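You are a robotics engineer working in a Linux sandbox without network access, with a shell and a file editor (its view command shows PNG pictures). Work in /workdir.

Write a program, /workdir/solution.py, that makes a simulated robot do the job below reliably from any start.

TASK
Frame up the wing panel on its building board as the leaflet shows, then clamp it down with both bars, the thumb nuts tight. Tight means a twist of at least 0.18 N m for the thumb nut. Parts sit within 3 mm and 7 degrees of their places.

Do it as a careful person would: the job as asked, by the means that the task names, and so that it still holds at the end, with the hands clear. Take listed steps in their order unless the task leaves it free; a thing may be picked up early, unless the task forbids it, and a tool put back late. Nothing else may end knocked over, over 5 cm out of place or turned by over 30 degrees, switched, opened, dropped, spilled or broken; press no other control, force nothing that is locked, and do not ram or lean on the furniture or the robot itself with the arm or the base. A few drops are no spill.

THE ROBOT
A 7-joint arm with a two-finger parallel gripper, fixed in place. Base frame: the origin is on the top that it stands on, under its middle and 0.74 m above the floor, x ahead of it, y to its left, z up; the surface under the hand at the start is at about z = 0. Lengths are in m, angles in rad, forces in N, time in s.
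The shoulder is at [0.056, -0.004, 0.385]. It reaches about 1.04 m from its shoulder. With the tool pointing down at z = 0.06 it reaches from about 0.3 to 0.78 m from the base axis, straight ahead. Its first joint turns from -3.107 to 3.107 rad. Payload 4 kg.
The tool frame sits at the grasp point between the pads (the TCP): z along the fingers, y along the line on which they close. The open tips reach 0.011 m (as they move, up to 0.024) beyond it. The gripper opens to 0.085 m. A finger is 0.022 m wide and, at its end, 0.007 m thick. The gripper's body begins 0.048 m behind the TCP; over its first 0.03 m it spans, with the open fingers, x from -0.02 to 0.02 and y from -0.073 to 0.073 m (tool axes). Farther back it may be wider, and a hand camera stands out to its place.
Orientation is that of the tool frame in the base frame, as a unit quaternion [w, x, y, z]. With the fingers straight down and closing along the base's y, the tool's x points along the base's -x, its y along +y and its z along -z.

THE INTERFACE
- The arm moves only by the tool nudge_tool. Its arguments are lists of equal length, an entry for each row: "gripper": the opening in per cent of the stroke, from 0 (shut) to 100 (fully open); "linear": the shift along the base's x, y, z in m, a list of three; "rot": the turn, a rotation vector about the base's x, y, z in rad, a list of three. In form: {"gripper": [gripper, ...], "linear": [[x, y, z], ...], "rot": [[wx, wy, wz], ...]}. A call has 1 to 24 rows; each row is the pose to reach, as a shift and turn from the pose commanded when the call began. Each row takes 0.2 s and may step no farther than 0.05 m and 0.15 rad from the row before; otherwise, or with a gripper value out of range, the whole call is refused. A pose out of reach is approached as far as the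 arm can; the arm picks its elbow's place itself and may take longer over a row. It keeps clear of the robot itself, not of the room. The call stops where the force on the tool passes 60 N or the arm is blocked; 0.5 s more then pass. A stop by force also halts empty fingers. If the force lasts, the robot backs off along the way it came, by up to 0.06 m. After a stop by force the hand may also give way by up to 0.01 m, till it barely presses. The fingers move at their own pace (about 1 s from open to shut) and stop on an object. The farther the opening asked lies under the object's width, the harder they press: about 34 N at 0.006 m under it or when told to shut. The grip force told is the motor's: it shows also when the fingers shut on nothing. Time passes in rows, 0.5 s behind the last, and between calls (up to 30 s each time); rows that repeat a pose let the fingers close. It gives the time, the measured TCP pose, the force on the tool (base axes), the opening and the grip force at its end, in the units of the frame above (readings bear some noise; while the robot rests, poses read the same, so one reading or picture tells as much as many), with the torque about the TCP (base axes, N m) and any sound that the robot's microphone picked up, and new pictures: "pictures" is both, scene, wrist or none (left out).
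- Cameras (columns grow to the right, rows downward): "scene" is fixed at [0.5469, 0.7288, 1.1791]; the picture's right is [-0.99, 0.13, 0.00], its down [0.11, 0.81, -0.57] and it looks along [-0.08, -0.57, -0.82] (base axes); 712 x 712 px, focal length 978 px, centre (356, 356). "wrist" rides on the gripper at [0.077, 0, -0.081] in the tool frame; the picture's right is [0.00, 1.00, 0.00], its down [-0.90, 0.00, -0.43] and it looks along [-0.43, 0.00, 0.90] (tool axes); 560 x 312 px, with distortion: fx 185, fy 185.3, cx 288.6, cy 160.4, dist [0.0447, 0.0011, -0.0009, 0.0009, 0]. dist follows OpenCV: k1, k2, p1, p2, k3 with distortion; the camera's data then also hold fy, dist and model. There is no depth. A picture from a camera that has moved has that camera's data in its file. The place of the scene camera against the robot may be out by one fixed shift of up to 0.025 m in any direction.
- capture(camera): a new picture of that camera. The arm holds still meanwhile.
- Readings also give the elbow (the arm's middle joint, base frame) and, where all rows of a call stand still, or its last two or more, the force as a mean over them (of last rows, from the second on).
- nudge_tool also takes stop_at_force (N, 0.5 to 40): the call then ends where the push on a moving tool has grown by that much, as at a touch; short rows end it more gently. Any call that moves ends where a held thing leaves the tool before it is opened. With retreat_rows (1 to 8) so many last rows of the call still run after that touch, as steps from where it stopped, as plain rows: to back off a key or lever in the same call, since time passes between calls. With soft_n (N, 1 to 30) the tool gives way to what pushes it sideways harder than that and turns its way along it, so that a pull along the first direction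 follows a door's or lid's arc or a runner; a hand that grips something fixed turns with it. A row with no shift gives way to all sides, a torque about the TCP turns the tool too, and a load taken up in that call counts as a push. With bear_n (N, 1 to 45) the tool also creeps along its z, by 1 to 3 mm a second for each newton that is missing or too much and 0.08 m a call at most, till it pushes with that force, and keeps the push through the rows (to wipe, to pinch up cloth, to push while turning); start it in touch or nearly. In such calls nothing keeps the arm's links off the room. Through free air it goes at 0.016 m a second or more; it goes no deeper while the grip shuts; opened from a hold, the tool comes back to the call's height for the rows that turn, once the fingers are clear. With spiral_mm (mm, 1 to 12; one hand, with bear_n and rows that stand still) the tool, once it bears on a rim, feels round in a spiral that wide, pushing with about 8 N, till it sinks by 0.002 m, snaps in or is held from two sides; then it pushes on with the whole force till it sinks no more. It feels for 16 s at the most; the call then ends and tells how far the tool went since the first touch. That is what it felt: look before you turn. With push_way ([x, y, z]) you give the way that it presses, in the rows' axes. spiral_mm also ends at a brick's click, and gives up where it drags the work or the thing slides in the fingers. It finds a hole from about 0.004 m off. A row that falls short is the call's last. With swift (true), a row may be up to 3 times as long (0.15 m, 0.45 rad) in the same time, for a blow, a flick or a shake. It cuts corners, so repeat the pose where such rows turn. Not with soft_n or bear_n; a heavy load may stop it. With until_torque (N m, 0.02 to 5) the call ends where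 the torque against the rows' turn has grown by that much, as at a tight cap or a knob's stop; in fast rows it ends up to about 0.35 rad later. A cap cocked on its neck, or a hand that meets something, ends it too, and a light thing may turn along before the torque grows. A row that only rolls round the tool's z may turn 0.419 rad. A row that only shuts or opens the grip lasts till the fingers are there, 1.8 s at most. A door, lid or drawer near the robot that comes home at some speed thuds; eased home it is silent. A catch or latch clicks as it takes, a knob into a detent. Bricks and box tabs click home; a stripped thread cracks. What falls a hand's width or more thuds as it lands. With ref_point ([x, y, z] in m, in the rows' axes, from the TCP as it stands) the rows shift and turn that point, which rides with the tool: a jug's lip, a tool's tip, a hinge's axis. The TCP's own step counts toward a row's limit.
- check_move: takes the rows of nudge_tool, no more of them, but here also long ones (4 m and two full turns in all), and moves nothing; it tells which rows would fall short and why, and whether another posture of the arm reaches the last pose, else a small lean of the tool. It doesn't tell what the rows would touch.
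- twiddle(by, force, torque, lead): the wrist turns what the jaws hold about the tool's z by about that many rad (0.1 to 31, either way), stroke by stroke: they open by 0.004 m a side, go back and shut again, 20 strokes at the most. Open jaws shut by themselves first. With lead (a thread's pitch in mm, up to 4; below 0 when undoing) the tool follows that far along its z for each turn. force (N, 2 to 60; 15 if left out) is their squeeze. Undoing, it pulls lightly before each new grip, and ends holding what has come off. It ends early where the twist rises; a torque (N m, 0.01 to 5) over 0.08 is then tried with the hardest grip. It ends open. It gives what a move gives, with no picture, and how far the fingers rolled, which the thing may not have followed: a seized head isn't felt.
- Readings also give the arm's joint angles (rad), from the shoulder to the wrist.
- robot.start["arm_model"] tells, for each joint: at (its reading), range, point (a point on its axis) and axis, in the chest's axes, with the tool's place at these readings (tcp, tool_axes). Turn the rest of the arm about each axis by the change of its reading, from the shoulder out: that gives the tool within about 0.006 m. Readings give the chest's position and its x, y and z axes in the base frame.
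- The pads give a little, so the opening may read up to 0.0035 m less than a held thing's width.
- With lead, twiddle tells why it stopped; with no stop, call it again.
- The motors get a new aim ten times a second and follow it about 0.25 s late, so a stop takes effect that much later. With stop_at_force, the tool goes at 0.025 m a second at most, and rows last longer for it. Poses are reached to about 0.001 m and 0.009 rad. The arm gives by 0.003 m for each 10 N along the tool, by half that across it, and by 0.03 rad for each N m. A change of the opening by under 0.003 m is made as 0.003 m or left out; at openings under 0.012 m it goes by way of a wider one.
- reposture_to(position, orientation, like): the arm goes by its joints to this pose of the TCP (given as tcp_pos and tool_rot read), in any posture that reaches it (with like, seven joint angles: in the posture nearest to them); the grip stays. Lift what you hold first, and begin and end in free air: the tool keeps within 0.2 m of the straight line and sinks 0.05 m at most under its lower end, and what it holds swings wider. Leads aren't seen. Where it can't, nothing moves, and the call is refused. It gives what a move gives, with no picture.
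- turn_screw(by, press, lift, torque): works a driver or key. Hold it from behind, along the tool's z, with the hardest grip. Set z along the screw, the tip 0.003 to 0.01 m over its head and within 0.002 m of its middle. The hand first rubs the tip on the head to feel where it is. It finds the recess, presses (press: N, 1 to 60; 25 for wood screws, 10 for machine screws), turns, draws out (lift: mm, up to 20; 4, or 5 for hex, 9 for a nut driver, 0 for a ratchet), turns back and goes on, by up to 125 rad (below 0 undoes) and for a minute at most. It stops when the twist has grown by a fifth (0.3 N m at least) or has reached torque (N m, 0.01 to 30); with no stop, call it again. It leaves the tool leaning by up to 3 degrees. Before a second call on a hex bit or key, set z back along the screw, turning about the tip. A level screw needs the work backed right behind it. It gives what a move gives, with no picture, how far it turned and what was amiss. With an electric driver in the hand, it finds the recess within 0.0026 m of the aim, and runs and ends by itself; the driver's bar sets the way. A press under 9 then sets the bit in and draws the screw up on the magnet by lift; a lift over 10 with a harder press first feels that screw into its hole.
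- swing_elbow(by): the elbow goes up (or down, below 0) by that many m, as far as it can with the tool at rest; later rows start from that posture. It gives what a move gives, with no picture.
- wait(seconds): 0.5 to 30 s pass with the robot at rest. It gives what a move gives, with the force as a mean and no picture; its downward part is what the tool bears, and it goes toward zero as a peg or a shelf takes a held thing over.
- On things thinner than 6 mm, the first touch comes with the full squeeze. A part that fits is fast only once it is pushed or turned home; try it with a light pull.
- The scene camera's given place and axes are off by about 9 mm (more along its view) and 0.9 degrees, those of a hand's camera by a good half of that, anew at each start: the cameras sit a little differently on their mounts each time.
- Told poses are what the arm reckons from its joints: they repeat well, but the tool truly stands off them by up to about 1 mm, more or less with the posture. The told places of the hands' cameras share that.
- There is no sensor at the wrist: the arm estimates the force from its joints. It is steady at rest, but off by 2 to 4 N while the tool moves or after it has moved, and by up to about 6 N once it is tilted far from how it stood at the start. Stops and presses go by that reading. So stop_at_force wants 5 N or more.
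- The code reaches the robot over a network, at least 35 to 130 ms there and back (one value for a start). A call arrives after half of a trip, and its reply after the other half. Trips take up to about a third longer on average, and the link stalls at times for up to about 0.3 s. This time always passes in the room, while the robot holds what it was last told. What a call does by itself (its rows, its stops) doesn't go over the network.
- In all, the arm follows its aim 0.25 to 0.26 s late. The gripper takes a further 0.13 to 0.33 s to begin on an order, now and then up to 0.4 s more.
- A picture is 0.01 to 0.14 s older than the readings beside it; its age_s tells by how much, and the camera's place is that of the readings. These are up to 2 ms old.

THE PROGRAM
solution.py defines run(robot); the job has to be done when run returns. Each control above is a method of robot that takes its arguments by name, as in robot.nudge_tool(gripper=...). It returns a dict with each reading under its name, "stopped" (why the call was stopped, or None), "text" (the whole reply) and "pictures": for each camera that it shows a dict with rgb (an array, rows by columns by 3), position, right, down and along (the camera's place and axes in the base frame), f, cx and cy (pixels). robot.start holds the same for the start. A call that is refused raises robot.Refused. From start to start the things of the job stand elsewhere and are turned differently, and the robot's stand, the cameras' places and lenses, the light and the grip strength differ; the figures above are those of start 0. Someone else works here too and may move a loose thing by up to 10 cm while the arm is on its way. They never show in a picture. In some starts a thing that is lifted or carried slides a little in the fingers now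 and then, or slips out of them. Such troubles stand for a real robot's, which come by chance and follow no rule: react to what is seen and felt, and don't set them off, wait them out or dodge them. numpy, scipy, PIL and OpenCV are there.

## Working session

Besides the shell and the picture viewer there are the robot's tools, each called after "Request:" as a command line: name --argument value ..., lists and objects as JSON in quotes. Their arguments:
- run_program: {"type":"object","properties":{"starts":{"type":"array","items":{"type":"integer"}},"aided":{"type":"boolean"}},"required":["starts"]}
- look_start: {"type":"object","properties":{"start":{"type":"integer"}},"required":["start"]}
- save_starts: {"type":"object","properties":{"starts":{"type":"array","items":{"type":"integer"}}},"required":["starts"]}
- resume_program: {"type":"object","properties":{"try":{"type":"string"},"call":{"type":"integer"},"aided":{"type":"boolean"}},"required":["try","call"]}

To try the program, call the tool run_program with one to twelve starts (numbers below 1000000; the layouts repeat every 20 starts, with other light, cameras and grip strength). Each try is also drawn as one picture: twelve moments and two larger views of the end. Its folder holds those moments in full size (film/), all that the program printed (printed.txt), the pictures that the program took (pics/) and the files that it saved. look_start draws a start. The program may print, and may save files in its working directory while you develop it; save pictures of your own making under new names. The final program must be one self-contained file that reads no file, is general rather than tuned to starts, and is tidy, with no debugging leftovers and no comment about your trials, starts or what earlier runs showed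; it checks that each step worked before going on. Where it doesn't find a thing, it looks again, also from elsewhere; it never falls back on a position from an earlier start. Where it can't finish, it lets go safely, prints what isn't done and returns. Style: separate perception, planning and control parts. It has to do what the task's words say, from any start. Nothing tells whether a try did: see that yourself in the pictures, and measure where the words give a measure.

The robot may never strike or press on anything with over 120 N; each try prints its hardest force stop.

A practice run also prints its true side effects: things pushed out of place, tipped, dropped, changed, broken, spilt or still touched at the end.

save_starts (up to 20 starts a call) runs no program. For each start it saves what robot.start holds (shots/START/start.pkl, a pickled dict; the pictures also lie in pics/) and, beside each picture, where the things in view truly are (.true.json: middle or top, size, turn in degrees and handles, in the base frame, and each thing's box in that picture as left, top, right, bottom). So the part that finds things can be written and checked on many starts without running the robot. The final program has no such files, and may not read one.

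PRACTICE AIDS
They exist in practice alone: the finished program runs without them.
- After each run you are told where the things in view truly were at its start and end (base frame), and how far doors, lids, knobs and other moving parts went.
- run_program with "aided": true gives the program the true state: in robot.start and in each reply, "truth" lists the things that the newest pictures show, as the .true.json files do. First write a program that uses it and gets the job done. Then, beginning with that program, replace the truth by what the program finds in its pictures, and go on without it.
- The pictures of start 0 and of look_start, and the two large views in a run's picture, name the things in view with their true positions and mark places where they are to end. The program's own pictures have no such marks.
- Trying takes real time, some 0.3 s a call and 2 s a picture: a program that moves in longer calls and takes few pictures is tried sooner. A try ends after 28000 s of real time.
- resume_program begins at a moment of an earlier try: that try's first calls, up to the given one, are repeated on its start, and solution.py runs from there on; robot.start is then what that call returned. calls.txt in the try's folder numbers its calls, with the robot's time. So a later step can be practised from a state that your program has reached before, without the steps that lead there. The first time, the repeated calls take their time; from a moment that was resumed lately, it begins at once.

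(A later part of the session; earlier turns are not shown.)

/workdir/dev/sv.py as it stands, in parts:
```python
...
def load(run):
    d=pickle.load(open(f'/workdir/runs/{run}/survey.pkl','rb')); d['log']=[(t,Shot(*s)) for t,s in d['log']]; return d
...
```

```bash
cd /workdir; cat src/d_planning.py src/e_control.py
```

```text
# ======================================================================================
# Planning
# ======================================================================================

class Chain:
    """The arm's kinematics, in the base frame."""

    def __init__(self, start):
        model, chest = start["arm_model"], np.array(start["chest position"])
        self.home = np.array(model["at"])
        self.points, self.axes = np.array(model["point"]) + chest, unit(np.array(model["axis"]))
        self.limits = np.array(model["range"])
        self.tool = pose_from_axes(model["tcp"] + chest, model["tool_axes"])
        self.shoulder = np.r_[self.points[0, :2], self.points[1, 2]]

    def forward(self, joints):
        """The tool's pose, and its motion for a turn of each joint."""
        link, points, axes = np.eye(4), [], []
        for point, axis, angle in zip(self.points, self.axes, joints - self.home):
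            points.append(apply(link, point))
            axes.append(link[:3, :3] @ axis)
            link = link @ pose(point, axis * angle) @ pose(-point)
        tool = link @ self.tool
        return tool, np.vstack([np.cross(axes, tool[:3, 3] - points).T, np.transpose(axes)])

    def posture(self, goal):
        """Joint angles with the elbow up that bring the tool to a pose, or None."""
        bearing = heading_of(apply(goal, WRIST) - self.shoulder)
        roll = wrapped(heading_and_tilt(goal)[0] - bearing)
        joints = np.array([bearing, 0.8, 0, 1.8, 0, 0.6, roll])
        for _ in range(80):
            tool, slopes = self.forward(joints)
            miss = np.r_[goal[:3, 3] - tool[:3, 3], turn_of(goal @ inv(tool))]
            if norm(miss) < 1e-3:
                return joints
            step = slopes.T @ np.linalg.solve(slopes @ slopes.T + 1e-4 * np.eye(6), miss)
            joints = np.clip(joints + step / max(1, norm(step) / 0.4), *(self.limits.T * 0.98))
        return None


def misfit(part, seat):
    """How far the ends of a part are from where they belong, and by how much it is turned."""
    kind = part.kind
    if kind is NUT:
        return norm(part.middle - seat.middle), np.arccos(min(part.pose[2, 2], 1))
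    return min((norm(apply(part.pose @ twin, kind.ends) - apply(seat.pose, kind.ends), axis=1).max(),
                norm(turn_of(inv(seat.pose) @ part.pose @ twin))) for twin in kind.symmetries)


def floor_under(point):
    on_board = BOARD_X[0] < point[0] / MM < BOARD_X[1] and BOARD_Y[0] < point[1] / MM < BOARD_Y[1]
    return BOARD_TOP * MM if on_board else 0.0


def grip_on(kind, spot, heading, lean):
    """The tool's pose in a part's frame, with the pads down to a spot and leaning along themselves."""
    depth = kind.height / 2 - spot[2]
    sine, cosine = abs(np.sin(lean)) + 1e-9, np.cos(lean)
    inset = (min(depth / sine, FINGER_WIDTH) * cosine - depth * sine / cosine) / 2
    low_side = -X if lean > 0 else X
    corner = tool_pose(spot, heading) @ pose(inset * low_side, lean * Y)
    return corner @ pose(-FINGER_WIDTH / 2 * low_side - tip_reach(kind.width) * Z)


# grip is the tool's pose in the frame of the held part; pick is its pose as the fingers shut.
Grasp = namedtuple("Grasp", "grip pick opening")


class Workspace:
    """Which poses the hand can take over the table, and the ways between them."""

    SPAN = 0.256, 0.725
    ROLL = 2.6
    TRAVEL_HEIGHT = 0.1
    HUB = 0.08 * Y
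    SPARES = np.array([11, 7, 4]) * MM
    SIGHT = np.array([-np.sin(10 * DEG), 0, np.cos(10 * DEG)])

    def __init__(self, chain, board, leaflet):
        self.shoulder = apply(inv(board), chain.shoulder)
        self.leaflet = leaflet
        self.fixtures = Solids(placed(ROBOT_STAND, inv(board)) + backdrop(*leaflet))

    def is_on_table(self, point):
        foot, end = self.leaflet
        return point[1] < foot - 5 * MM or point[0] > end

    def stretch(self, tool):
        """The wrist's distance and bearing from the shoulder, and the hand's roll on the arm."""
        wrist = apply(tool, WRIST) - self.shoulder
        bearing = heading_of(wrist)
        return norm(wrist), bearing, wrapped(heading_and_tilt(tool)[0] - bearing)

    def reaches(self, tool):
        span, _, roll = self.stretch(tool)
        return self.SPAN[0] < span < self.SPAN[1] and abs(roll) < self.ROLL

    def is_clear(self, tool, opening, margin):
        return self.fixtures.gap(HAND_BODY + finger_prisms(opening), tool) > margin

    def viewpoint(self, target, heading, tilt, distance):
        """A pose that looks at a target, as near to a heading and tilt as the arm can, or None."""
        outward = np.cross(-Z, direction(heading_of(target - self.shoulder)))
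        options = itertools.product(np.arange(-40, 66, 5), np.arange(-150, 181, 30), (0, 0.04, 0.1))
        for lean, turn, back in sorted(options, key=lambda o: abs(o[0]) + abs(o[1]) / 4 + 300 * o[2]):
            tool = tool_pose(target, heading + turn * DEG, tilt + lean * DEG * outward)
            tool = tool @ pose(-EYE - (distance + back) * self.SIGHT)
            if (tool[2, 3] > self.TRAVEL_HEIGHT and self.reaches(tool)
                    and self.is_clear(tool, STROKE, 18 * MM)):
                return tool
        return None

    def sweep(self, start, goal, last_joint):
        """Poses from start to goal: straight, unless that would fold or wind up the arm."""
        (span, bearing, roll), (end_span, end_bearing, end_roll) = map(self.stretch, (start, goal))
        (heading, tilt), (_, end_tilt) = map(heading_and_tilt, (start, goal))
        if abs(roll) > self.ROLL - 0.4 and abs(last_joint) > 1.5:
            roll = last_joint + wrapped(roll - last_joint)
        turn = end_roll - roll + wrapped(end_bearing - bearing)
        shift = goal[:3, 3] - start[:3, 3]
        count = int(max(norm(shift) / 0.036, (abs(turn) + norm(end_tilt - tilt)) / 0.1)) + 1
        least_span = min(span, end_span, self.SPAN[0] + 0.01)
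        poses = []
        for share in np.arange(1, count) / count:
            tool = tool_pose(start[:3, 3] + share * shift, heading + share * turn,
                             tilt + share * (end_tilt - tilt))
            wrist = apply(tool, WRIST) - self.shoulder
            missing = np.sqrt(max(least_span ** 2 - wrist[2] ** 2, 0)) - norm(wrist[:2])
            poses.append(pose(max(missing, 0) * direction(heading_of(wrist))) @ tool)
        return poses + [goal]

    def hub(self, height, roll=0.0):
        """An easy pose over the board."""
        return tool_pose(self.HUB + height * Z, heading_of(self.HUB - self.shoulder) + roll)

    def route(self, start, goal, opening, last_joint):
        """Poses that lead up from the start, across and down to the goal."""
        for height in self.TRAVEL_HEIGHT + np.arange(0, 0.26, 0.05):
            first, last = (raised(tool, max(height - tool[2, 3], 0)) for tool in (start, goal))
            hub = self.hub(max(height, last[2, 3]), self.stretch(last)[2])
            direct = self.sweep(first, last, last_joint)
            for across in (direct, self.sweep(first, hub, last_joint) + self.sweep(hub, last, 0)):
                if all(self.is_clear(tool, opening, 2 * MM) for tool in across[1:]):
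                    eased = [raised(start, rise) for rise in (8 * MM, 20 * MM)
                             if start[2, 3] + rise < first[2, 3]]
                    return [*eased, first, *across, goal]
        raise Trouble("there is no clear way for the hand")

    def holds(self, part):
        """Ways to take a part by its sides, the plainest first, as a grip and a picking pose."""
        kind = part.kind
        along = np.eye(3)[kind.along]
        is_round = kind is NUT
        headings = heading_of(along) + np.arange(0, 360, 15 if is_round else 180) * DEG
        rolls = {h: abs(self.stretch(part.pose @ tool_pose(kind.hold, h))[2]) for h in headings}
        leans = np.arange(-50, 51, 2.5)
        slides = [0] if is_round else [0, 3, -3, 6, -6, 12, -12, 24, -24, 38, -38]
        skews = [0] if is_round else [0, 3, -3, 6, -6, 9, -9]

        def cost(option):
            heading, lean, slide, skew = option
            return 4 * rolls[heading] + abs(lean) + abs(slide) + 6 * abs(skew)

        for option in sorted(itertools.product(headings, leans, slides, skews), key=cost):
            heading, lean, slide, skew = option
            spot = kind.hold + slide * MM * along
            spot[2] += max(floor_under(part.middle) - apply(part.pose, spot)[2], 0)
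            if abs(spot @ along) < kind.length / 3:
                grip = grip_on(kind, spot, heading, lean * DEG)
                yield grip, part.pose @ pose(spot, skew * DEG * along) @ pose(-spot) @ grip

    def grasp(self, part, others, goals):
        """A grasp that can take the part and leave it at one of the goals; and that goal."""
        things = Solids(placed([*JIG_BLOCKS, *POSTS]) + solids_of(others))
        ground = Solids(TABLE + BOARD[:1])
        width = round(part.kind.width, 3)

        def can_go(tool):
            return self.reaches(tool) and self.reaches(moved_to(tool, np.r_[tool[:2, 3], 0.1]))

        def has_room(tool, opening):
            fingers = finger_prisms(opening)
            return (things.gap(fingers, tool) > 0.3 * MM and ground.gap(fingers, tool) > -2 * MM
                    and self.is_clear(tool, opening, 3 * MM))

        for grip, pick in self.holds(part):
            spares = (spare for spare in self.SPARES if has_room(pick, width + spare))
            spare = can_go(pick) and has_room(pick, width + self.SPARES[-1]) and next(spares)
            for goal in goals if spare else ():
                if can_go(goal @ grip) and has_room(goal @ grip, width + self.SPARES[-1]):
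                    return Grasp(grip, pick, width + spare), goal
        return None, None


# ======================================================================================
# Control
# ======================================================================================

class Dropped(Trouble):
    """The part is not in the fingers."""


class FellShort(Trouble):
    """The arm did not get to its aim."""


class Arm:
    """Moves the hand through poses in the board frame."""

    ROW_SHIFT, ROW_TURN, CALL_ROWS = 0.04, 0.11, 18

    def __init__(self, robot):
        self.robot, self.reading = robot, robot.start
        self.chain = Chain(robot.start)
        self.calibration = self.space = None
        self.aim, self.opening = self.told, STROKE

    @property
    def told(self):
        turn = Rotation.from_quat(np.roll(self.reading["tool_rot"], -1))
        return pose(self.reading["tcp_pos"], turn.as_rotvec())

    @property
    def joints(self):
        return np.array(self.reading["joint angles"])

    @property
    def tool(self):
        return self.calibration.from_told(self.joints) @ self.told

    @property
    def width(self):
        return self.reading["width"]

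    def shoot(self, camera="wrist"):
        picture = self.robot.capture(camera=camera)["pictures"][camera]
        return Shot(camera, picture, self.told, self.joints, self.width)

    def _take(self, reading, aim=None):
        """Takes in the reply to a move; gives False if the move was stopped."""
        self.reading, stopped = reading, reading["stopped"]
        self.aim = self.told if stopped or aim is None else aim
        if stopped and "left the tool" in stopped:
            raise Dropped("it slipped out of the fingers")
        return not stopped

    def _nudge(self, aims, **guards):
        reading = self.robot.nudge_tool(
            gripper=[100 * self.opening / STROKE] * len(aims),
            linear=[(aim[:3, 3] - self.aim[:3, 3]).tolist() for aim in aims],
            rot=[turn_of(aim @ inv(self.aim)).tolist() for aim in aims], **guards)
        return self._take(reading, aims[-1])

    def follow(self, poses, step=ROW_SHIFT, settle=0, **guards):
        """Goes through the poses; gives False if one of the guards ended the move."""
        to_told = inv(self.calibration.from_told(self.joints))
        aims, last = [], self.aim
        for goal in (to_told @ tool for tool in poses):
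            shift, turn = goal[:3, 3] - last[:3, 3], turn_of(goal @ inv(last))
            count = int(np.ceil(max(norm(shift) / step, norm(turn) / self.ROW_TURN) - 0.002))
            aims += [moved_to(pose(turn=share * turn) @ last, last[:3, 3] + share * shift)
                     for share in np.arange(1, count + 1) / count]
            last = aims[-1] if aims else last
        aims += [last] * settle
        for first in range(0, len(aims), self.CALL_ROWS):
            if not self._nudge(aims[first:first + self.CALL_ROWS], **guards):
                if guards:
                    return False
                raise Trouble(f"the arm was stopped: {self.reading['stopped']}")
            lag = twist_of(inv(self.aim) @ self.told)
            if norm(lag[:3]) > 0.012 or norm(lag[3:]) > 0.07:
                self.aim = self.told
                raise FellShort("the arm fell short of its aim")
        return True

    def rise_to(self, height, step=0.02):
        self.follow([raised(self.tool, max(height - self.tool[2, 3], 0))], step=step)

    def travel(self, goal):
        """Goes to a pose by way of the free air over the table."""
        try:
            self.follow(self.space.route(self.tool, goal, self.opening, self.joints[-1]), settle=1)
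        except FellShort:
            self.unwind()
            self.follow(self.space.route(self.tool, goal, self.opening, self.joints[-1]), settle=1)

    def unwind(self):
        """Rises and takes an easy posture over the board."""
        with contextlib.suppress(FellShort):
            self.rise_to(0.3)
        goal = self.calibration.board @ self.space.hub(0.3)
        self._take(self.robot.reposture_to(
            position=goal[:3, 3].tolist(), like=self.chain.posture(goal).tolist(),
            orientation=np.roll(Rotation.from_matrix(goal[:3, :3]).as_quat(), 1).tolist()), goal)

    def lift_elbow(self):
        if abs(self.joints[2]) > 0.5:
            self._take(self.robot.swing_elbow(by=0.3), self.aim)

    def settle_at(self, goal):
        """Goes straight to a pose nearby and takes out what the readings show to be amiss."""
        for attempt in range(4):
            self.follow([goal], step=0.02, settle=1)
            shift = self.calibration.board[:3, :3] @ (goal - self.tool)[:3, 3]
            turn = turn_of(goal @ inv(self.tool))
            if np.abs(shift).max() < 0.6 * MM and np.abs(turn).max() < 0.005:
                return
            self.aim = self.told

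    def touch(self, goal, force=9):
        """Creeps to a pose, or until it meets something; gives how far it stays off."""
        self.follow([goal], step=3 * MM, stop_at_force=force)
        return norm((self.tool - goal)[:3, 3])

    def set_opening(self, opening):
        self.opening = float(np.clip(opening, 0, STROKE))
        self._nudge([self.aim] * 2)

    def twiddle(self, **settings):
        """Turns what is between the fingers, stroke by stroke; tells whether it met the torque."""
        self._take(self.robot.twiddle(**settings))
        self.opening = round(self.width, 3)
        return "torque" in (self.reading["stopped"] or "")
```

```bash
cd /workdir; cat src/f_lookout.py src/g_builder.py; cat dev/m2.py dev/d1.py dev/mk.sh dev/build.sh dev/rv.py
```

```text
class Lookout:
    """Takes the camera round, and keeps track of where the parts are."""

    # Looks at the empty board: where along it, the camera's side, and its tilt to that side.
    BOARD_LOOKS = [(-0.1, 180, 0), (0.03, 180, -22), (0.03, 180, 22), (0.1, 135, 0), (0.1, 90, 0),
                   (0, 90, 20), (-0.1, 90, 0), (-0.1, 45, 0), (-0.03, 0, 22), (-0.03, 0, -15),
                   (0.1, 0, 0)]
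    # Looks at the table all round the board: where, and the camera's side.
    TABLE_LOOKS = [(0.24, 0.05, 90), (0.33, 0.05, 90), (0.36, -0.03, 0), (0.44, 0.05, 90),
                   (0.44, 0.21, 90), (0.39, 0.32, 0), (0.33, 0.33, 90), (0.32, 0.21, 90),
                   (0.19, 0.21, 90), (0.05, 0.21, 90), (-0.09, 0.21, 90), (-0.22, 0.2, 90),
                   (-0.34, 0.18, 90), (-0.34, 0.05, 90), (-0.24, 0.05, 90)]
    TABLE_AREA = (0.04, 0.14), (0.52, 0.3)
    # The room left to the leaflet until it has been seen: the line of its foot, and its end.
    LEAFLET_ROOM = 0.28, 0.27
    HEIGHTS = np.arange(6, 27, 4) * MM
    ANY_HEIGHTS = np.arange(2, 59, 4) * MM
    ANY_ROLLS = np.array([0, 90, -90, 45, -45, 135, -135, 180]) * DEG

    def __init__(self, arm):
        self.arm, self.plan = arm, Plan()
        self.parts, self.table_views = [], []

    def view(self, camera="wrist"):
        return View(self.arm.shoot(camera), self.arm.calibration)

    def others(self, part):
        return [other for other in self.parts if other is not part]

    def shots_of(self, looks):
        """A shot for each target, heading, tilt and distance that the arm can get to."""
        for target, heading, tilt, distance in looks:
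            goal = self.arm.space.viewpoint(np.array(target), heading, np.array(tilt), distance)
            if goal is not None:
                self.arm.lift_elbow()
                with contextlib.suppress(FellShort):
                    self.arm.travel(goal)
                yield self.arm.shoot()

    def views_of(self, looks):
        return [View(shot, self.arm.calibration) for shot in self.shots_of(looks)]

    @staticmethod
    def looks_down(spots, turn=0, distance=0.21):
        return [((x, y, 0), (side + turn) * DEG, 0 * Z, distance) for x, y, side in spots]

    def nook_looks(self):
        """Looks at the table beyond the leaflet's end."""
        foot, end = self.arm.space.leaflet
        return [(end + x, foot + 0.08, side) for x, side in ((0.09, 90), (0.1, 0), (0.2, 45))]

    def find_board(self):
        """Finds the board roughly, in either camera; gives the scene camera's shot and sighting."""
        arm, yaws = self.arm, np.arange(0, 360, 4) * DEG
        for camera in ("scene", "wrist", "scene", "wrist"):
            shot = arm.shoot(camera)
            seen = self.plan.search(shot.picture, told_camera(shot.picture), (0.35, 0), 0.45, yaws)
            if seen:
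                board = told_camera(shot.picture) @ inv(seen.camera)
                return pose((*board[:2, 3], 0), heading_of(board[:3, 0]) * Z)
        raise Trouble("the building board was not found")

    def calibrate(self):
        """Finds the board and the cameras' true places; gives the shots that were taken."""
        arm = self.arm
        calibration = arm.calibration = Calibration(arm.chain, self.find_board())
        arm.space = Workspace(arm.chain, calibration.board, self.LEAFLET_ROOM)
        looks = [((0, 0, 0), 90 * DEG, 0 * Z, 0.33)] + [
            ((x, 0.01, 0), side * DEG, tilt * DEG * direction((side + 90) * DEG), 0.2)
            for x, side, tilt in self.BOARD_LOOKS]
        shots, sightings = [], []
        for shot in self.shots_of(looks):
            shots.append(shot)
            sightings += self.sight_board(shot, 0.03 if sightings else 0.09)
            if sightings:
                calibration.fit(sightings)
                arm.space = Workspace(arm.chain, calibration.board, self.LEAFLET_ROOM)
        if len(sightings) < 6:
            raise Trouble("the building board was not seen well enough")
        for shot in self.shots_of(self.looks_down(self.TABLE_LOOKS)):
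            shots.append(shot)
            sightings += self.sight_board(shot, 0.015)
        misses = calibration.fit(sightings)
        calibration.fit([pair for pair, miss in zip(sightings, misses) if miss < 3 * MM])
        calibration.white["wrist"] = self.plan.paper_colour(sightings)
        shot = arm.shoot("scene")
        camera = inv(calibration.board) @ told_camera(shot.picture)
        seen = self.plan.search(shot.picture, camera, (0, 0), 0.08, np.array([-4, 0, 4]) * DEG)
        if seen:
            calibration.scene_camera = seen.camera
            calibration.white["scene"] = self.plan.paper_colour([(shot, seen)])
        return shots

    def sight_board(self, shot, radius):
        seen = self.plan.search(shot.picture, self.arm.calibration.camera(shot), (0, 0), radius,
                                np.array([-4, 0, 4]) * DEG, (-0.01, 0, 0.01))
        return [(shot, seen)] if seen else []

    def survey(self):
        """Finds the board, the leaflet and the parts."""
        arm = self.arm
        views = self.table_views = [View(shot, arm.calibration) for shot in self.calibrate()]
        leaflet = find_leaflet(views, self.LEAFLET_ROOM[0] - 0.03) or self.LEAFLET_ROOM
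        arm.space = Workspace(arm.chain, arm.calibration.board, leaflet)
        kinds = list(dict.fromkeys(seat.kind for seat in SEATS))
        self.parts = self.on_table(find_parts(kinds, views, [], *self.TABLE_AREA, self.HEIGHTS))
        if len(self.parts) < len(SEATS):
            views += self.views_of(self.looks_down(self.nook_looks()))
            self.parts = self.on_table(find_parts(kinds, views, [], *self.TABLE_AREA, self.HEIGHTS))
        for part in self.parts:
            part.pose = rest_fit(part, best_views(part, views, 9), self.others(part), 2 * MM).part.pose

    def search(self, kind, known, near):
        """Looks for a part of a kind that is not among the known ones: near a spot, then all over."""
        freedom = dict(rolls=self.ANY_ROLLS if kind.along else (0,), sway=12 * DEG)
        views = []
        for radius in (0.05, 0.12):
            spots = [np.r_[near[:2], 0] + radius * direction(angle * DEG) for angle in (0, 90, 180, 270)]
            views += self.views_of((spot, 90 * DEG, 0 * Z, 0.22) for spot in spots)
            found = self.on_table(find_parts([kind], views, known, near[:2], (0.3, 0.22),
                                             self.ANY_HEIGHTS, **freedom))
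            if found:
                return found
        for turn, distance in ((0, 0.21), (45, 0.26)):
            spots = self.nook_looks() + self.TABLE_LOOKS + [(x, -0.05, 90) for x in (-0.15, 0, 0.15)]
            views += self.views_of(self.looks_down(spots, turn, distance))
            found = self.on_table(find_parts([kind], views, known, *self.TABLE_AREA,
                                             self.ANY_HEIGHTS, **freedom))
            if found:
                return found
        raise Trouble(f"no {kind.name} was found")

    def on_table(self, parts):
        return [part for part in parts if self.arm.space.is_on_table(part.middle)]

    def inspect(self, part):
        """Views of a part from both sides, at both ends if it is long."""
        kind = part.kind
        along = unit(part.pose[:3, kind.along] * (1, 1, 0))
        along *= np.sign(along @ self.arm.tool[:3, 0]) or 1
        reach = kind.length / 2 - 0.02
        looks = [(reach, 1), (reach, -1), (-reach, -1), (-reach, 1)] if reach > 0.1 else [(0, 1), (0, -1)]
        return self.views_of((part.middle + shift * along + side * 0.09 * np.cross(Z, along),
                              heading_of(along), 0 * Z, 0.17) for shift, side in looks)

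    def locate(self, part, views=()):
        """Finds out where a part is now, by looking where it should be, and then further afield."""
        fit = rest_fit(part, [*views, *self.inspect(part)], self.others(part), 3 * MM)
        if fit.support < 0.6 or fit.matches < 20:
            found = self.search(part.kind, self.others(part), part.middle)
            part.pose = min(found, key=lambda other: norm(other.middle - part.middle)).pose
            fit = rest_fit(part, self.inspect(part), self.others(part), 2 * MM)
        part.pose = fit.part.pose


class Builder:
    """Puts the parts in their seats, one by one."""

    HOVER = 24 * MM
    ATTEMPTS = 8
    # Where to aim, across and along a part, each time that it does not go in.
    PROBES = np.array([(0, 0), (1, 0), (-1, 0), (0, 1.5), (0, -1.5), (0, 0), (1.5, 1), (-1.5, -1),
                       (-1.5, 1), (1.5, -1), (0, 3), (0, -3)]) * MM
    TIP_DROP = 6.5 * MM
    THREAD, PITCH, TORQUE = 6.5 * MM, 1.0, 0.3

    def __init__(self, robot):
        self.arm = Arm(robot)
        self.lookout = Lookout(self.arm)
        self.seated = []

    def build(self, seats):
        for seat in seats:
            self.install(seat)

    def choose(self, seat):
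        """The loose part of the seat's kind that lies nearest to it."""
        lookout = self.lookout
        loose = [p for p in lookout.parts if p.kind is seat.kind and p not in self.seated]
        if not loose:
            loose = lookout.search(seat.kind, lookout.parts, seat.middle)
            lookout.parts += loose
        return min(loose, key=lambda part: norm(part.middle - seat.middle))

    def install(self, seat):
        part, probes = self.choose(seat), itertools.cycle(self.PROBES)
        put_in = {TIP_BLOCK: self.set_tip, NUT: self.screw_on}.get(seat.kind, self.slot_in)
        for _ in range(self.ATTEMPTS):
            try:
                put_in(part, seat, probes)
            except Dropped:
                self.withdraw(self.arm.opening)
            self.lookout.locate(part, [self.lookout.view()])
            distance, angle = misfit(part, seat)
            if distance < 3 * MM and angle < 7 * DEG:
                part.pose = seat.pose
                self.seated.append(part)
                return
        raise Trouble(f"the {seat.kind.name} would not go home")

    def withdraw(self, opening):
        """Opens the fingers and lifts them clear."""
        self.arm.set_opening(opening)
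        self.arm.rise_to(Workspace.TRAVEL_HEIGHT)

    def pick(self, part, goals):
        """Takes up a part so that it can go to one of the goals; gives the grip and that goal."""
        arm, lookout, kind = self.arm, self.lookout, part.kind
        for _ in range(3):
            grasp, goal = arm.space.grasp(part, lookout.others(part), goals)
            if grasp is None:
                raise Trouble(f"the {kind.name} cannot be taken from where it lies")
            arm.lift_elbow()
            arm.opening = grasp.opening
            arm.travel(grasp.pick @ pose(-0.03 * Z))
            spread = [2 * MM, 2 * MM, 0.3 * MM, 0.2 * DEG, 0.2 * DEG, 2 * MM / max(kind.length, 0.1)]
            fit = fit_part(part, [lookout.view()], lookout.others(part), spread)
            if fit.support > 0.5 and fit.matches > 10:
                break
            lookout.locate(part)
        pick = fit.part.pose @ inv(part.pose) @ grasp.pick
        part.pose = fit.part.pose
        arm.settle_at(pick @ pose(-0.02 * Z))
        if arm.touch(pick) > 2 * MM:
            raise Dropped("the fingers met something on the way")
        arm.set_opening(0)
        if not kind.width - 4.5 * MM < arm.width < kind.width + 2 * MM or arm.width < 0.3 * MM:
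            arm.opening = grasp.opening
            raise Dropped("the fingers did not shut on it")
        slip = apply(inv(pick), arm.tool[:3, 3])
        return grasp.grip @ pose((slip[0], 0, slip[2])), goal

    def held(self, part, grip):
        """The grip, with any slide along the pads that the camera shows."""
        arm, kind = self.arm, part.kind
        part.pose = arm.tool @ inv(grip)
        spread = np.array([0.1 * MM] * 3 + [0.02 * DEG] * 3)
        spread[kind.along] = 3 * MM
        if kind is NUT:
            spread[kind.across] = 3 * MM
        fit = fit_part(part, [self.lookout.view()], self.lookout.others(part), spread, (9, 5, 2.5))
        return inv(fit.part.pose) @ arm.tool if fit.matches >= 10 else grip

    @contextlib.contextmanager
    def holding(self, part, goals):
        """Takes a part to just over one of the goals; gives the tool's pose for that goal.

        When the block ends, the part is let go.
        """
        arm, kind = self.arm, part.kind
        grip, goal = self.pick(part, goals)
        try:
            if kind.length < 0.2:
                aside = -10 * MM * np.sign(goal[0, 3]) * X
                arm.travel(pose(aside + 45 * MM * Z) @ goal @ grip)
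                grip = self.held(part, grip)
            else:
                arm.travel(raised(goal @ grip, self.HOVER))
            if arm.width < 0.3 * MM:
                raise Dropped("the fingers are empty")
            yield goal @ grip
        finally:
            part.pose = arm.tool @ inv(grip)
        self.withdraw(kind.width + 7 * MM)
        if misfit(part, Part(kind, goal))[0] < 4 * MM:
            part.pose = goal

    def lower(self, tool, probes, depth=0.0, perch=5.5 * MM):
        """Lowers the held part, trying here and there while it perches; tells whether it sank."""
        arm = self.arm
        along = direction(heading_and_tilt(tool)[0])
        for across_by, along_by in itertools.islice(probes, 5):
            aim = pose(across_by * np.cross(Z, along) + along_by * along) @ tool
            arm.rise_to(aim[2, 3] + self.HOVER - MM, step=8 * MM)
            arm.settle_at(raised(aim, self.HOVER))
            arm.touch(raised(aim, -depth), 12)
            if arm.tool[2, 3] < aim[2, 3] + perch:
                return True
        return False

    def slot_in(self, part, seat, probes):
        """Lowers a strip, a rib or a bar into its slots or over its posts.

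        Outside the combs it is not pressed, for that would lever the spars out.
        """
        depth = 2 * MM if POST_STATIONS[0] <= round(seat.middle[0] / MM) <= POST_STATIONS[1] else 0
        with self.holding(part, [seat.pose @ twin for twin in part.kind.symmetries]) as tool:
            self.lower(tool, probes, depth)

    def set_tip(self, part, seat, probes):
        """Starts the tip block on the spars' tabs, as low as the last rib lets the finger go."""
        with self.holding(part, [raised(seat.pose, self.TIP_DROP)]) as tool:
            self.lower(tool, [next(probes)])
        part.pose = seat.pose

    def screw_on(self, part, seat, probes):
        """Slips a nut over its stud, down to where the thread takes, and tightens it."""
        start = raised(seat.pose, self.THREAD)
        if norm((part.middle - seat.middle)[:2]) > 3 * MM or part.middle[2] > start[2, 3] + 3 * MM:
            goals = [start @ pose(turn=angle * Z) for angle in np.arange(0, 360, 30) * DEG]
            with self.holding(part, goals) as tool:
                self.lower(tool, probes, perch=4 * MM)
        if self.tighten(seat):
            part.pose = seat.pose

    def tighten(self, seat):
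        """Turns a nut down until the torque is there twice running; tells whether it got there."""
        arm, opening = self.arm, NUT.width + 9 * MM
        tool = seat.pose @ grip_on(NUT, 0 * Z, heading_of(seat.middle - arm.space.shoulder), 0)
        arm.opening = opening
        arm.travel(raised(tool, self.HOVER))
        stops = []
        while stops[-2:] != [True, True] and len(stops) < 8 and arm.width > NUT.width / 2:
            arm.settle_at(tool)
            stops.append(arm.twiddle(by=15, lead=self.PITCH, torque=self.TORQUE))
        self.withdraw(opening)
        return stops[-2:] == [True, True]

# ---------------- dev ----------------
import re, pickle, os, sys, time, traceback
def _f(x): return '%.1f'%x
np.set_printoptions(formatter={'float':_f},linewidth=200)
LOG=open('log.txt','w'); SHOTS=[]; STATE={}
def say(*a):
    with np.printoptions(formatter={'float':_f},linewidth=200): print(*a,file=LOG,flush=True)
NAMES={'trailing edge':'trailing edge strip','leading edge':'leading edge strip','tip block':'wing tip block'}
def truth_of(part,reading):
    t=reading.get('truth')
    if not t: return None
    t=t['things'] if isinstance(t,dict) else t
    TB=STATE['TB']; L=[(apply(inv(TB),x['centre']),x['yaw']-np.degrees(heading_of(TB[:3,0])),x['tilt']) for x in t if x['name']==NAMES.get(part.kind.name,part.kind.name)]
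    return min(L,key=lambda x:norm(x[0]-part.middle)) if L else None
def vs(part,at=None):
    at=part.pose if at is None else at
    t=truth_of(Part(part.kind,at),STATE.get('cap',{}))
    if t is None or part.kind in(BAR,NUT) and 0: return ''
    return 'true-est [%.1f %.1f %.1f] yaw %.1f tilt %.1f'%(*(t[0]-at[:3,3])*1000,(t[1]-np.degrees(heading_of(at[:3,0]))+90)%180-90,t[2])
def tw(m): 
    t=twist_of(m); return np.r_[t[:3]*1000,np.degrees(t[3:])]
def wrap(cls,name,after):
    f=getattr(cls,name) if cls else globals()[name]
    def g(*a,**k):
        r=f(*a,**k); after(r,*a,**k); return r
    setattr(cls,name,g) if cls else globals().__setitem__(name,g)
def brief(r): return ' | '.join(l for l in r['text'].split(chr(10)) if not re.match('(time_s|tool_rot|joint|elbow|chest|grasp_f|truth|truly)',l))[:600]
class Spy:
    def __init__(s,r): s.r=r; s.start=r.start; s.Refused=r.Refused; s.n=0
    def __getattr__(s,n):
        def f(**k):
            r=getattr(s.r,n)(**k); s.n+=1; STATE['n']=s.n
            if n=='capture': STATE['cap']=r
            elif r['stopped'] and 'stop_at_force' not in k or n in('twiddle','reposture_to'): say('   !',n,r['stopped'],brief(r) if n=='twiddle' else '')
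            return r
        return f
def spy(B):
    def shot(r,*a,**k): SHOTS.append((STATE.get('tag'),tuple(r),STATE['cap'].get('truth'),[(p.kind.name,p.pose) for p in B.lookout.parts]))
    wrap(Arm,'shoot',shot)
    def fitted(r,guess,views,*a,**k):
        who=sys._getframe(2).f_code.co_name
        if who not in('survey','identify','<listcomp>','rest_fit') and sys._getframe(3).f_code.co_name!='survey': say('   fit',who,'#%d'%(len(SHOTS)-1),'%.2f %d'%(r.support,r.matches),tw(inv(guess.pose)@r.part.pose),vs(r.part))
    wrap(None,'fit_part',fitted); wrap(None,'rest_fit',fitted)
    wrap(Arm,'touch',lambda r,a,goal,*x,**k: say('   touch',(a.tool-goal)[:3,3]*1000,np.array(a.reading['force']),'stop' if a.reading['stopped'] else '','call',STATE['n']))
    wrap(Arm,'settle_at',lambda r,a,goal: say('   settled',tw(pose(-goal[:3,3])@a.tool@inv(goal)@pose(goal[:3,3]))))
    wrap(Workspace,'grasp',lambda r,s,p,*a,**k: say('   grasp',p.middle*1000,None if r[0] is None else np.r_[r[0].grip[:3,3]*1000,np.degrees(heading_and_tilt(r[0].pick)[0]),np.degrees(heading_and_tilt(r[0].pick)[1][:2]),r[0].opening*1000]))
    wrap(None,'misfit',lambda r,p,s: sys._getframe(2).f_code.co_name=='holding' or say('   misfit %.1f %.1f'%(r[0]*1000,np.degrees(r[1])),tw(inv(s.pose)@p.pose),'| seat',vs(p,s.pose)))
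    wrap(Lookout,'search',lambda r,*a: say('   SEARCH',[tw(p.pose) for p in r]))
    f=Builder.install
    def install(s,seat):
        i=SEATS.index(seat); STATE['tag']=i; dump(B,'state%d.pkl'%i); say(i,seat.kind.name,'call',STATE.get('n'),'t',s.arm.reading['time_s']); f(s,seat)
    Builder.install=install
def dump(B,name):
    c=B.arm.calibration
    pickle.dump(dict(cal={k:v for k,v in c.__dict__.items() if k!='chain'},leaflet=B.arm.space.leaflet,parts=[(p.kind.name,p.pose,p in B.seated) for p in B.lookout.parts],aim=B.arm.aim,opening=B.arm.opening,start={k:v for k,v in STATE['start'].items() if k not in('pictures','truth')},TB=STATE['TB'],n=STATE.get('n')),open(name,'wb'))
def restore(B,name):
    d=pickle.load(open(name,'rb')); K={s.kind.name:s.kind for s in SEATS}; a=B.arm
    a.chain=Chain(d['start']); a.calibration=Calibration(a.chain,None); a.calibration.__dict__.update(d['cal']); a.space=Workspace(a.chain,a.calibration.board,d['leaflet'])
    a.aim,a.opening=d['aim'],d['opening']; STATE.update(TB=d['TB'],start=d['start'])
    for n,p,s in d['parts']:
        B.lookout.parts.append(Part(K[n],p)); B.seated+=[B.lookout.parts[-1]]*s
    S=pickle.load(open(os.path.dirname(name)+'/shots.pkl','rb'))
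    S=[s for s in S if s[0] is None]; SHOTS.extend(S)
    B.lookout.table_views=[View(Shot(*s[1]),a.calibration) for s in S if s[1][0]=='wrist'][:27]
def run(robot):
    robot=Spy(robot); B=Builder(robot); spy(B); STATE['start']=robot.start; first=0
    try:
        num=int(re.search(r'start(\d+)',os.getcwd()).group(1))
        if RESUME: run_,name,first=RESUME[num]; restore(B,'/workdir/runs/%s_start%d/state%s.pkl'%(run_,num,name))
        else:
            B.lookout.survey(); sys.path.insert(0,'/workdir/dev'); import cal
            STATE['TB']=cal.Wof(num%20)@pose([0.0042,-0.1731,0]) if robot.start.get('truth') else B.arm.calibration.board
            say('found',len(B.lookout.parts),'leaflet',np.array(B.arm.space.leaflet)*1000,'board',tw(inv(STATE['TB'])@B.arm.calibration.board))
        DEV(B,first)
    except Exception as e:
        say(traceback.format_exc()); print('FAILED at',STATE.get('tag'),repr(e))
    finally:
        pickle.dump(SHOTS,open('shots.pkl','wb'))
        if B.arm.space: STATE.setdefault('TB',np.eye(4)); dump(B,'stateend.pkl')
RESUME=None
def DEV(B,first): B.build(SEATS[first:])
#!/bin/bash
# usage: mk.sh devfile
cd /workdir/dev; bash build.sh; cat wing.py m2.py $1 > ../solution.py; python -m py_compile ../solution.py
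#!/bin/bash
cat /workdir/src/[a-z]_*.py > /workdir/dev/wing.py
# load a run of the real program
import pickle,cv2,numpy as np,os
from wing import *
from show import sheet
np.set_printoptions(precision=2,suppress=True,linewidth=200)
K={s.kind.name:s.kind for s in SEATS}
class Run:
    def __init__(s,name):
        s.name=name; d=s.state=pickle.load(open(f'/workdir/runs/{name}/stateend.pkl','rb'))
        s.chain=Chain(d['start']); s.cal=Calibration(s.chain,None); s.cal.__dict__.update(d['cal']); s.TB=d['TB']
        s.S=pickle.load(open(f'/workdir/runs/{name}/shots.pkl','rb')); s._v={}
        s.space=Workspace(s.chain,s.cal.board,d['leaflet'])
    def view(s,i):
        if i not in s._v: s._v[i]=View(Shot(*s.S[i][1]),s.cal)
        return s._v[i]
    def parts(s,i): return [Part(K[n],p) for n,p in s.S[i][3]]
    def truth(s,i):
        t=s.S[i][2]; t=t['things'] if isinstance(t,dict) else t
        return [(x['name'],apply(inv(s.TB),x['centre'])*1000,x['yaw']-np.degrees(heading_of(s.TB[:3,0])),x['tilt']) for x in t]
def tw(m):
    t=twist_of(m); return np.r_[t[:3]*1000,np.degrees(t[3:])]
def overlay(view,part,others,scale=3,reach=2.5,centre=None,size=None,paint=False):
    im=view.picture['rgb']
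    if paint: im=np.dstack([np.clip(view.paints[part.kind.paint]*600+60,0,255).astype(np.uint8)]*3)
    im=cv2.resize(im,None,fx=scale,fy=scale,interpolation=cv2.INTER_CUBIC).copy()
    o=Outline(view,part,Surroundings(others,part.kind.paint))
    if len(o.points):
        pl,sh,_=o.measure(part.pose,reach); px=view.project(apply(part.pose,o.points))[0]
        out=unit(view.project(apply(part.pose,o.points+0.2*MM*o.outward))[0]-px)
        for p,d,s_,n in zip(px,pl,sh,out):
            a=((p+0.5)*scale-0.5); b=((p+d*n+0.5)*scale-0.5)
            cv2.circle(im,tuple(np.int32(a*8)),10,(0,200,0) if s_ else (255,0,255),-1,cv2.LINE_AA,3)
            if s_: cv2.line(im,tuple(np.int32(a*8)),tuple(np.int32(b*8)),(255,0,0),1,cv2.LINE_AA,3)
    if centre is not None:
        c=(view.project(np.array(centre))[0]*scale).astype(int); w,h=size
        im=cv2.copyMakeBorder(im,h,h,w,w,0)[np.clip(c[1],0,im.shape[0])+h//2:,np.clip(c[0],0,im.shape[1])+w//2:][:h,:w]
    return im
```

View /workdir/start0/pics/000_scene.png

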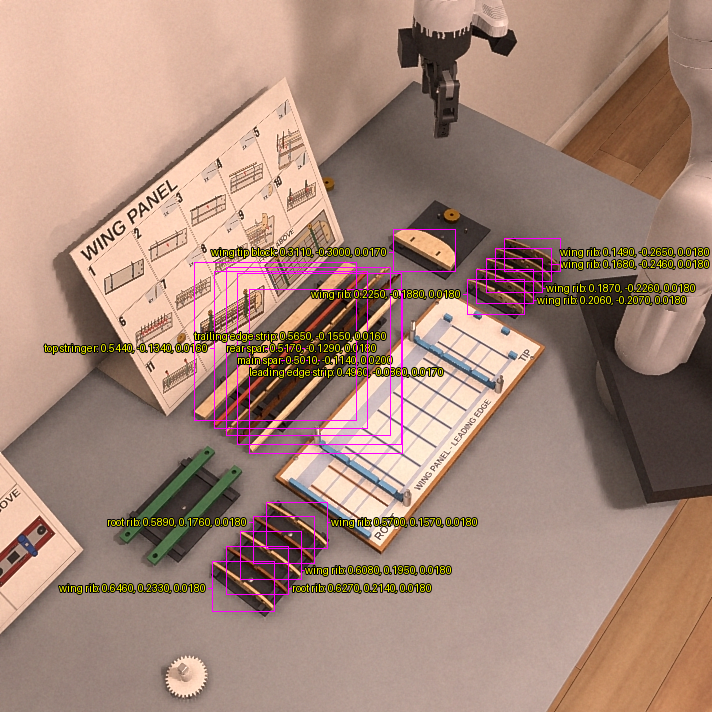

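```bash
cd /workdir/dev; cat t32.py; cat t34.py; cat t33.py; cat an.py; cat st.sh; python -c "
import pickle
d=pickle.load(open('/workdir/runs/019_start0/stateend.pkl','rb'))
import numpy as np
np.set_printoptions(precision=3,suppress=True)
for k,v in d['start']['arm_model'].items(): print(k,np.array(v) if not isinstance(v,str) else v)
"; ls /workdir/runs | tail -30; nproc; free -g
```

```text
from rv import *
import time
for n in (1,2,4,9,14,17,18):
    R=Run('018_start%d'%n); P=R.parts(len(R.S)-1); seated=[p for p in P if any(misfit(p,s)[0]<0.002 for s in SEATS if s.kind is p.kind)]
    out=[]; t=time.time()
    for i,seat in enumerate(SEATS[3:],3):
        p=min((q for q in P if q.kind is seat.kind and q not in seated),key=lambda q:norm(q.middle-seat.middle))
        goals=[seat.pose@t_ for t_ in p.kind.symmetries]
        if p.kind is TIP_BLOCK: goals=[raised(seat.pose,0.0065)]
        if p.kind is NUT: goals=[raised(seat.pose,0.0065)@pose(turn=a*Z) for a in np.arange(0,360,30)*DEG]
        g,goal=R.space.grasp(p,[q for q in P if q is not p],goals)
        out.append('%d:NONE'%i if g is None else '%d:%.0f'%(i,np.degrees(norm(heading_and_tilt(g.pick)[1]))))
        p.pose=seat.pose; seated.append(p)
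    print(n,' '.join(out),'%.1fs'%(time.time()-t))
from t33 import *
R=Run('019_start3'); Q=Run('019_start18'); P=Run('019_start0')
def top(R,i,c,z,half=(75,70),step=0.3):
    v=R.view(i); g=ground_grid(np.array(c)*MM,np.array(half)*MM,step*MM)+z*MM*Z
    im=rectify(v.picture['rgb'],v.project(g)[0]); im=np.uint8(255*(im/255.)**0.6).copy()
    for k in range(-70,71,10):
        x=int((k+half[0])/step); y=int((k+half[1])/step); cv2.line(im,(x,0),(x,8+8*(k==0)),(255,0,0),1); cv2.line(im,(0,y),(8+8*(k==0),y),(255,0,0),1)
    return im[::-1]
if __name__=='__main__':
    n=len(Q.S)
    best=lambda R,c,rng: min(rng,key=lambda i: norm(R.view(i).eye[:2]-np.array(c)*MM) if R.S[i][1][0]=='wrist' else 9)
    ims=[top(R,115,(275,170),12),top(R,116,(275,170),12),top(Q,best(Q,(275,170),range(111,n)),(275,170),12),
         top(Q,best(Q,(275,30),range(111,n)),(285,30),12),top(Q,best(Q,(100,190),range(111,n)),(100,190),14),top(P,len(P.S)-1,(240,30),16)]
    sheet(ims,3,1,'/workdir/v/a.png')
from rv import *
def crop(R,i,c,s=5,size=(520,420)):
    v=R.view(i); im=cv2.resize(v.picture['rgb'],None,fx=s,fy=s,interpolation=cv2.INTER_CUBIC)
    p=(v.project(np.array(c)*MM)[0]*s).astype(int); w,h=size
    return cv2.copyMakeBorder(im,h,h,w,w,0)[np.clip(p[1],0,im.shape[0])+h//2:,np.clip(p[0],0,im.shape[1])+w//2:][:h,:w]
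if __name__=='__main__':
    R=Run('019_start18'); Q=Run('019_start14')
    ims=[crop(R,111,(179,10,30),2.2),crop(R,112,(179,3,30),3.5),crop(R,113,(179,3,30),3.5),crop(R,114,(179,10,30),2.2),crop(R,116,(179,10,30),2.2),crop(Q,126,(179,10,30),2.2)]
    sheet(ims,3,1,'/workdir/v/a.png')
import sys,re,glob
# summary of runs: only steps with anomalies
for d in sorted(glob.glob('/workdir/runs/%s_start*'%sys.argv[1]),key=lambda s:int(s.split('start')[1])):
    if len(sys.argv)>2 and d.split('start')[1] not in sys.argv[2:]: continue
    L=open(d+'/log.txt').read().split('\n'); print('==',d.split('/')[-1],L[0][:60])
    steps=[]
    for l in L[1:]:
        if re.match(r'\d+ \w',l): steps.append([l])
        elif steps: steps[-1].append(l)
    out=[]
    for s in steps:
        g=sum('grasp' in l[:10] for l in s); t=sum('touch' in l[:10] for l in s)
        ev=[re.sub(r'.*(left the tool|SEARCH|reposture|passed|Trouble\W.*|Error.*).*',r'\1',l) for l in s if re.search(r'left the tool|SEARCH|reposture|passed|\.Trouble:|Error',l)]
        mf=[re.search(r'misfit (\S+) (\S+)',l).groups() for l in s if l.startswith('   misfit')]
        tw=[re.search(r'rolled: (\S+)',l).group(1)[:4]+('T' if 'torque asked' in l else '') for l in s if '! twiddle' in l]
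        if g>1 or t>2 or ev or tw or (mf and float(mf[-1][0])>2): out.append('  %s: grasps %d touches %d %s misfit %s %s'%(' '.join(s[0].split()[:-2]),g,t,ev or '',' '.join(m[0] for m in mf),' '.join(tw)))
    print('\n'.join(out))
#!/bin/bash
# st.sh run step : the log of one step
awk -v s="$2" '/^[0-9]+ [a-z]/{on=($1==s)} on' /workdir/runs/$1/log.txt | grep -v "settled\|^  File\|^    \+[a-z~^]\|^Trace" | sed 's/tcp_pos.*| torque/torque/; s/| stopped.*//; s/true-est/T-E/' | cut -c1-${3:-150}
at [-0.782  0.291  0.075  1.835 -0.026  1.018 -2.274]
range [[-3.054  3.054]
 [-2.199  2.199]
 [-3.054  3.054]
 [ 0.035  2.531]
 [-3.054  3.054]
 [-2.042  2.042]
 [-3.054  3.054]]
point [[ 0.06   0.    -0.128]
 [ 0.056 -0.004  0.   ]
 [ 0.095 -0.051  0.202]
 [ 0.142 -0.089  0.403]
 [ 0.262 -0.22   0.293]
 [ 0.32  -0.289  0.237]
 [ 0.32  -0.288  0.07 ]]
axis [[ 0.     0.     1.   ]
 [ 0.705  0.71   0.   ]
 [-0.204  0.202 -0.958]
 [ 0.754  0.657 -0.021]
 [-0.55   0.648  0.526]
 [ 0.763  0.647  0.001]
 [ 0.    -0.001  1.   ]]
slides [False False False False False False False]
tcp [ 0.32  -0.288 -0.072]
tool_axes [[-1.    -0.     0.   ]
 [-0.     1.     0.001]
 [ 0.     0.001 -1.   ]]
013_start9
014_start0
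014_start9
015_start0
015_start13
015_start2
015_start7
016_start0
016_start13
016_start2
016_start7
017_start13
018_start0
018_start1
018_start10
018_start14
018_start17
018_start18
018_start2
018_start3
018_start4
018_start9
019_start0
019_start1
019_start14
019_start17
019_start18
019_start2
019_start3
019_start9
2
               total        used        free      shared  buff/cache   available
Mem:               3           0           3           0           0           3
Swap:              0           0           0
```

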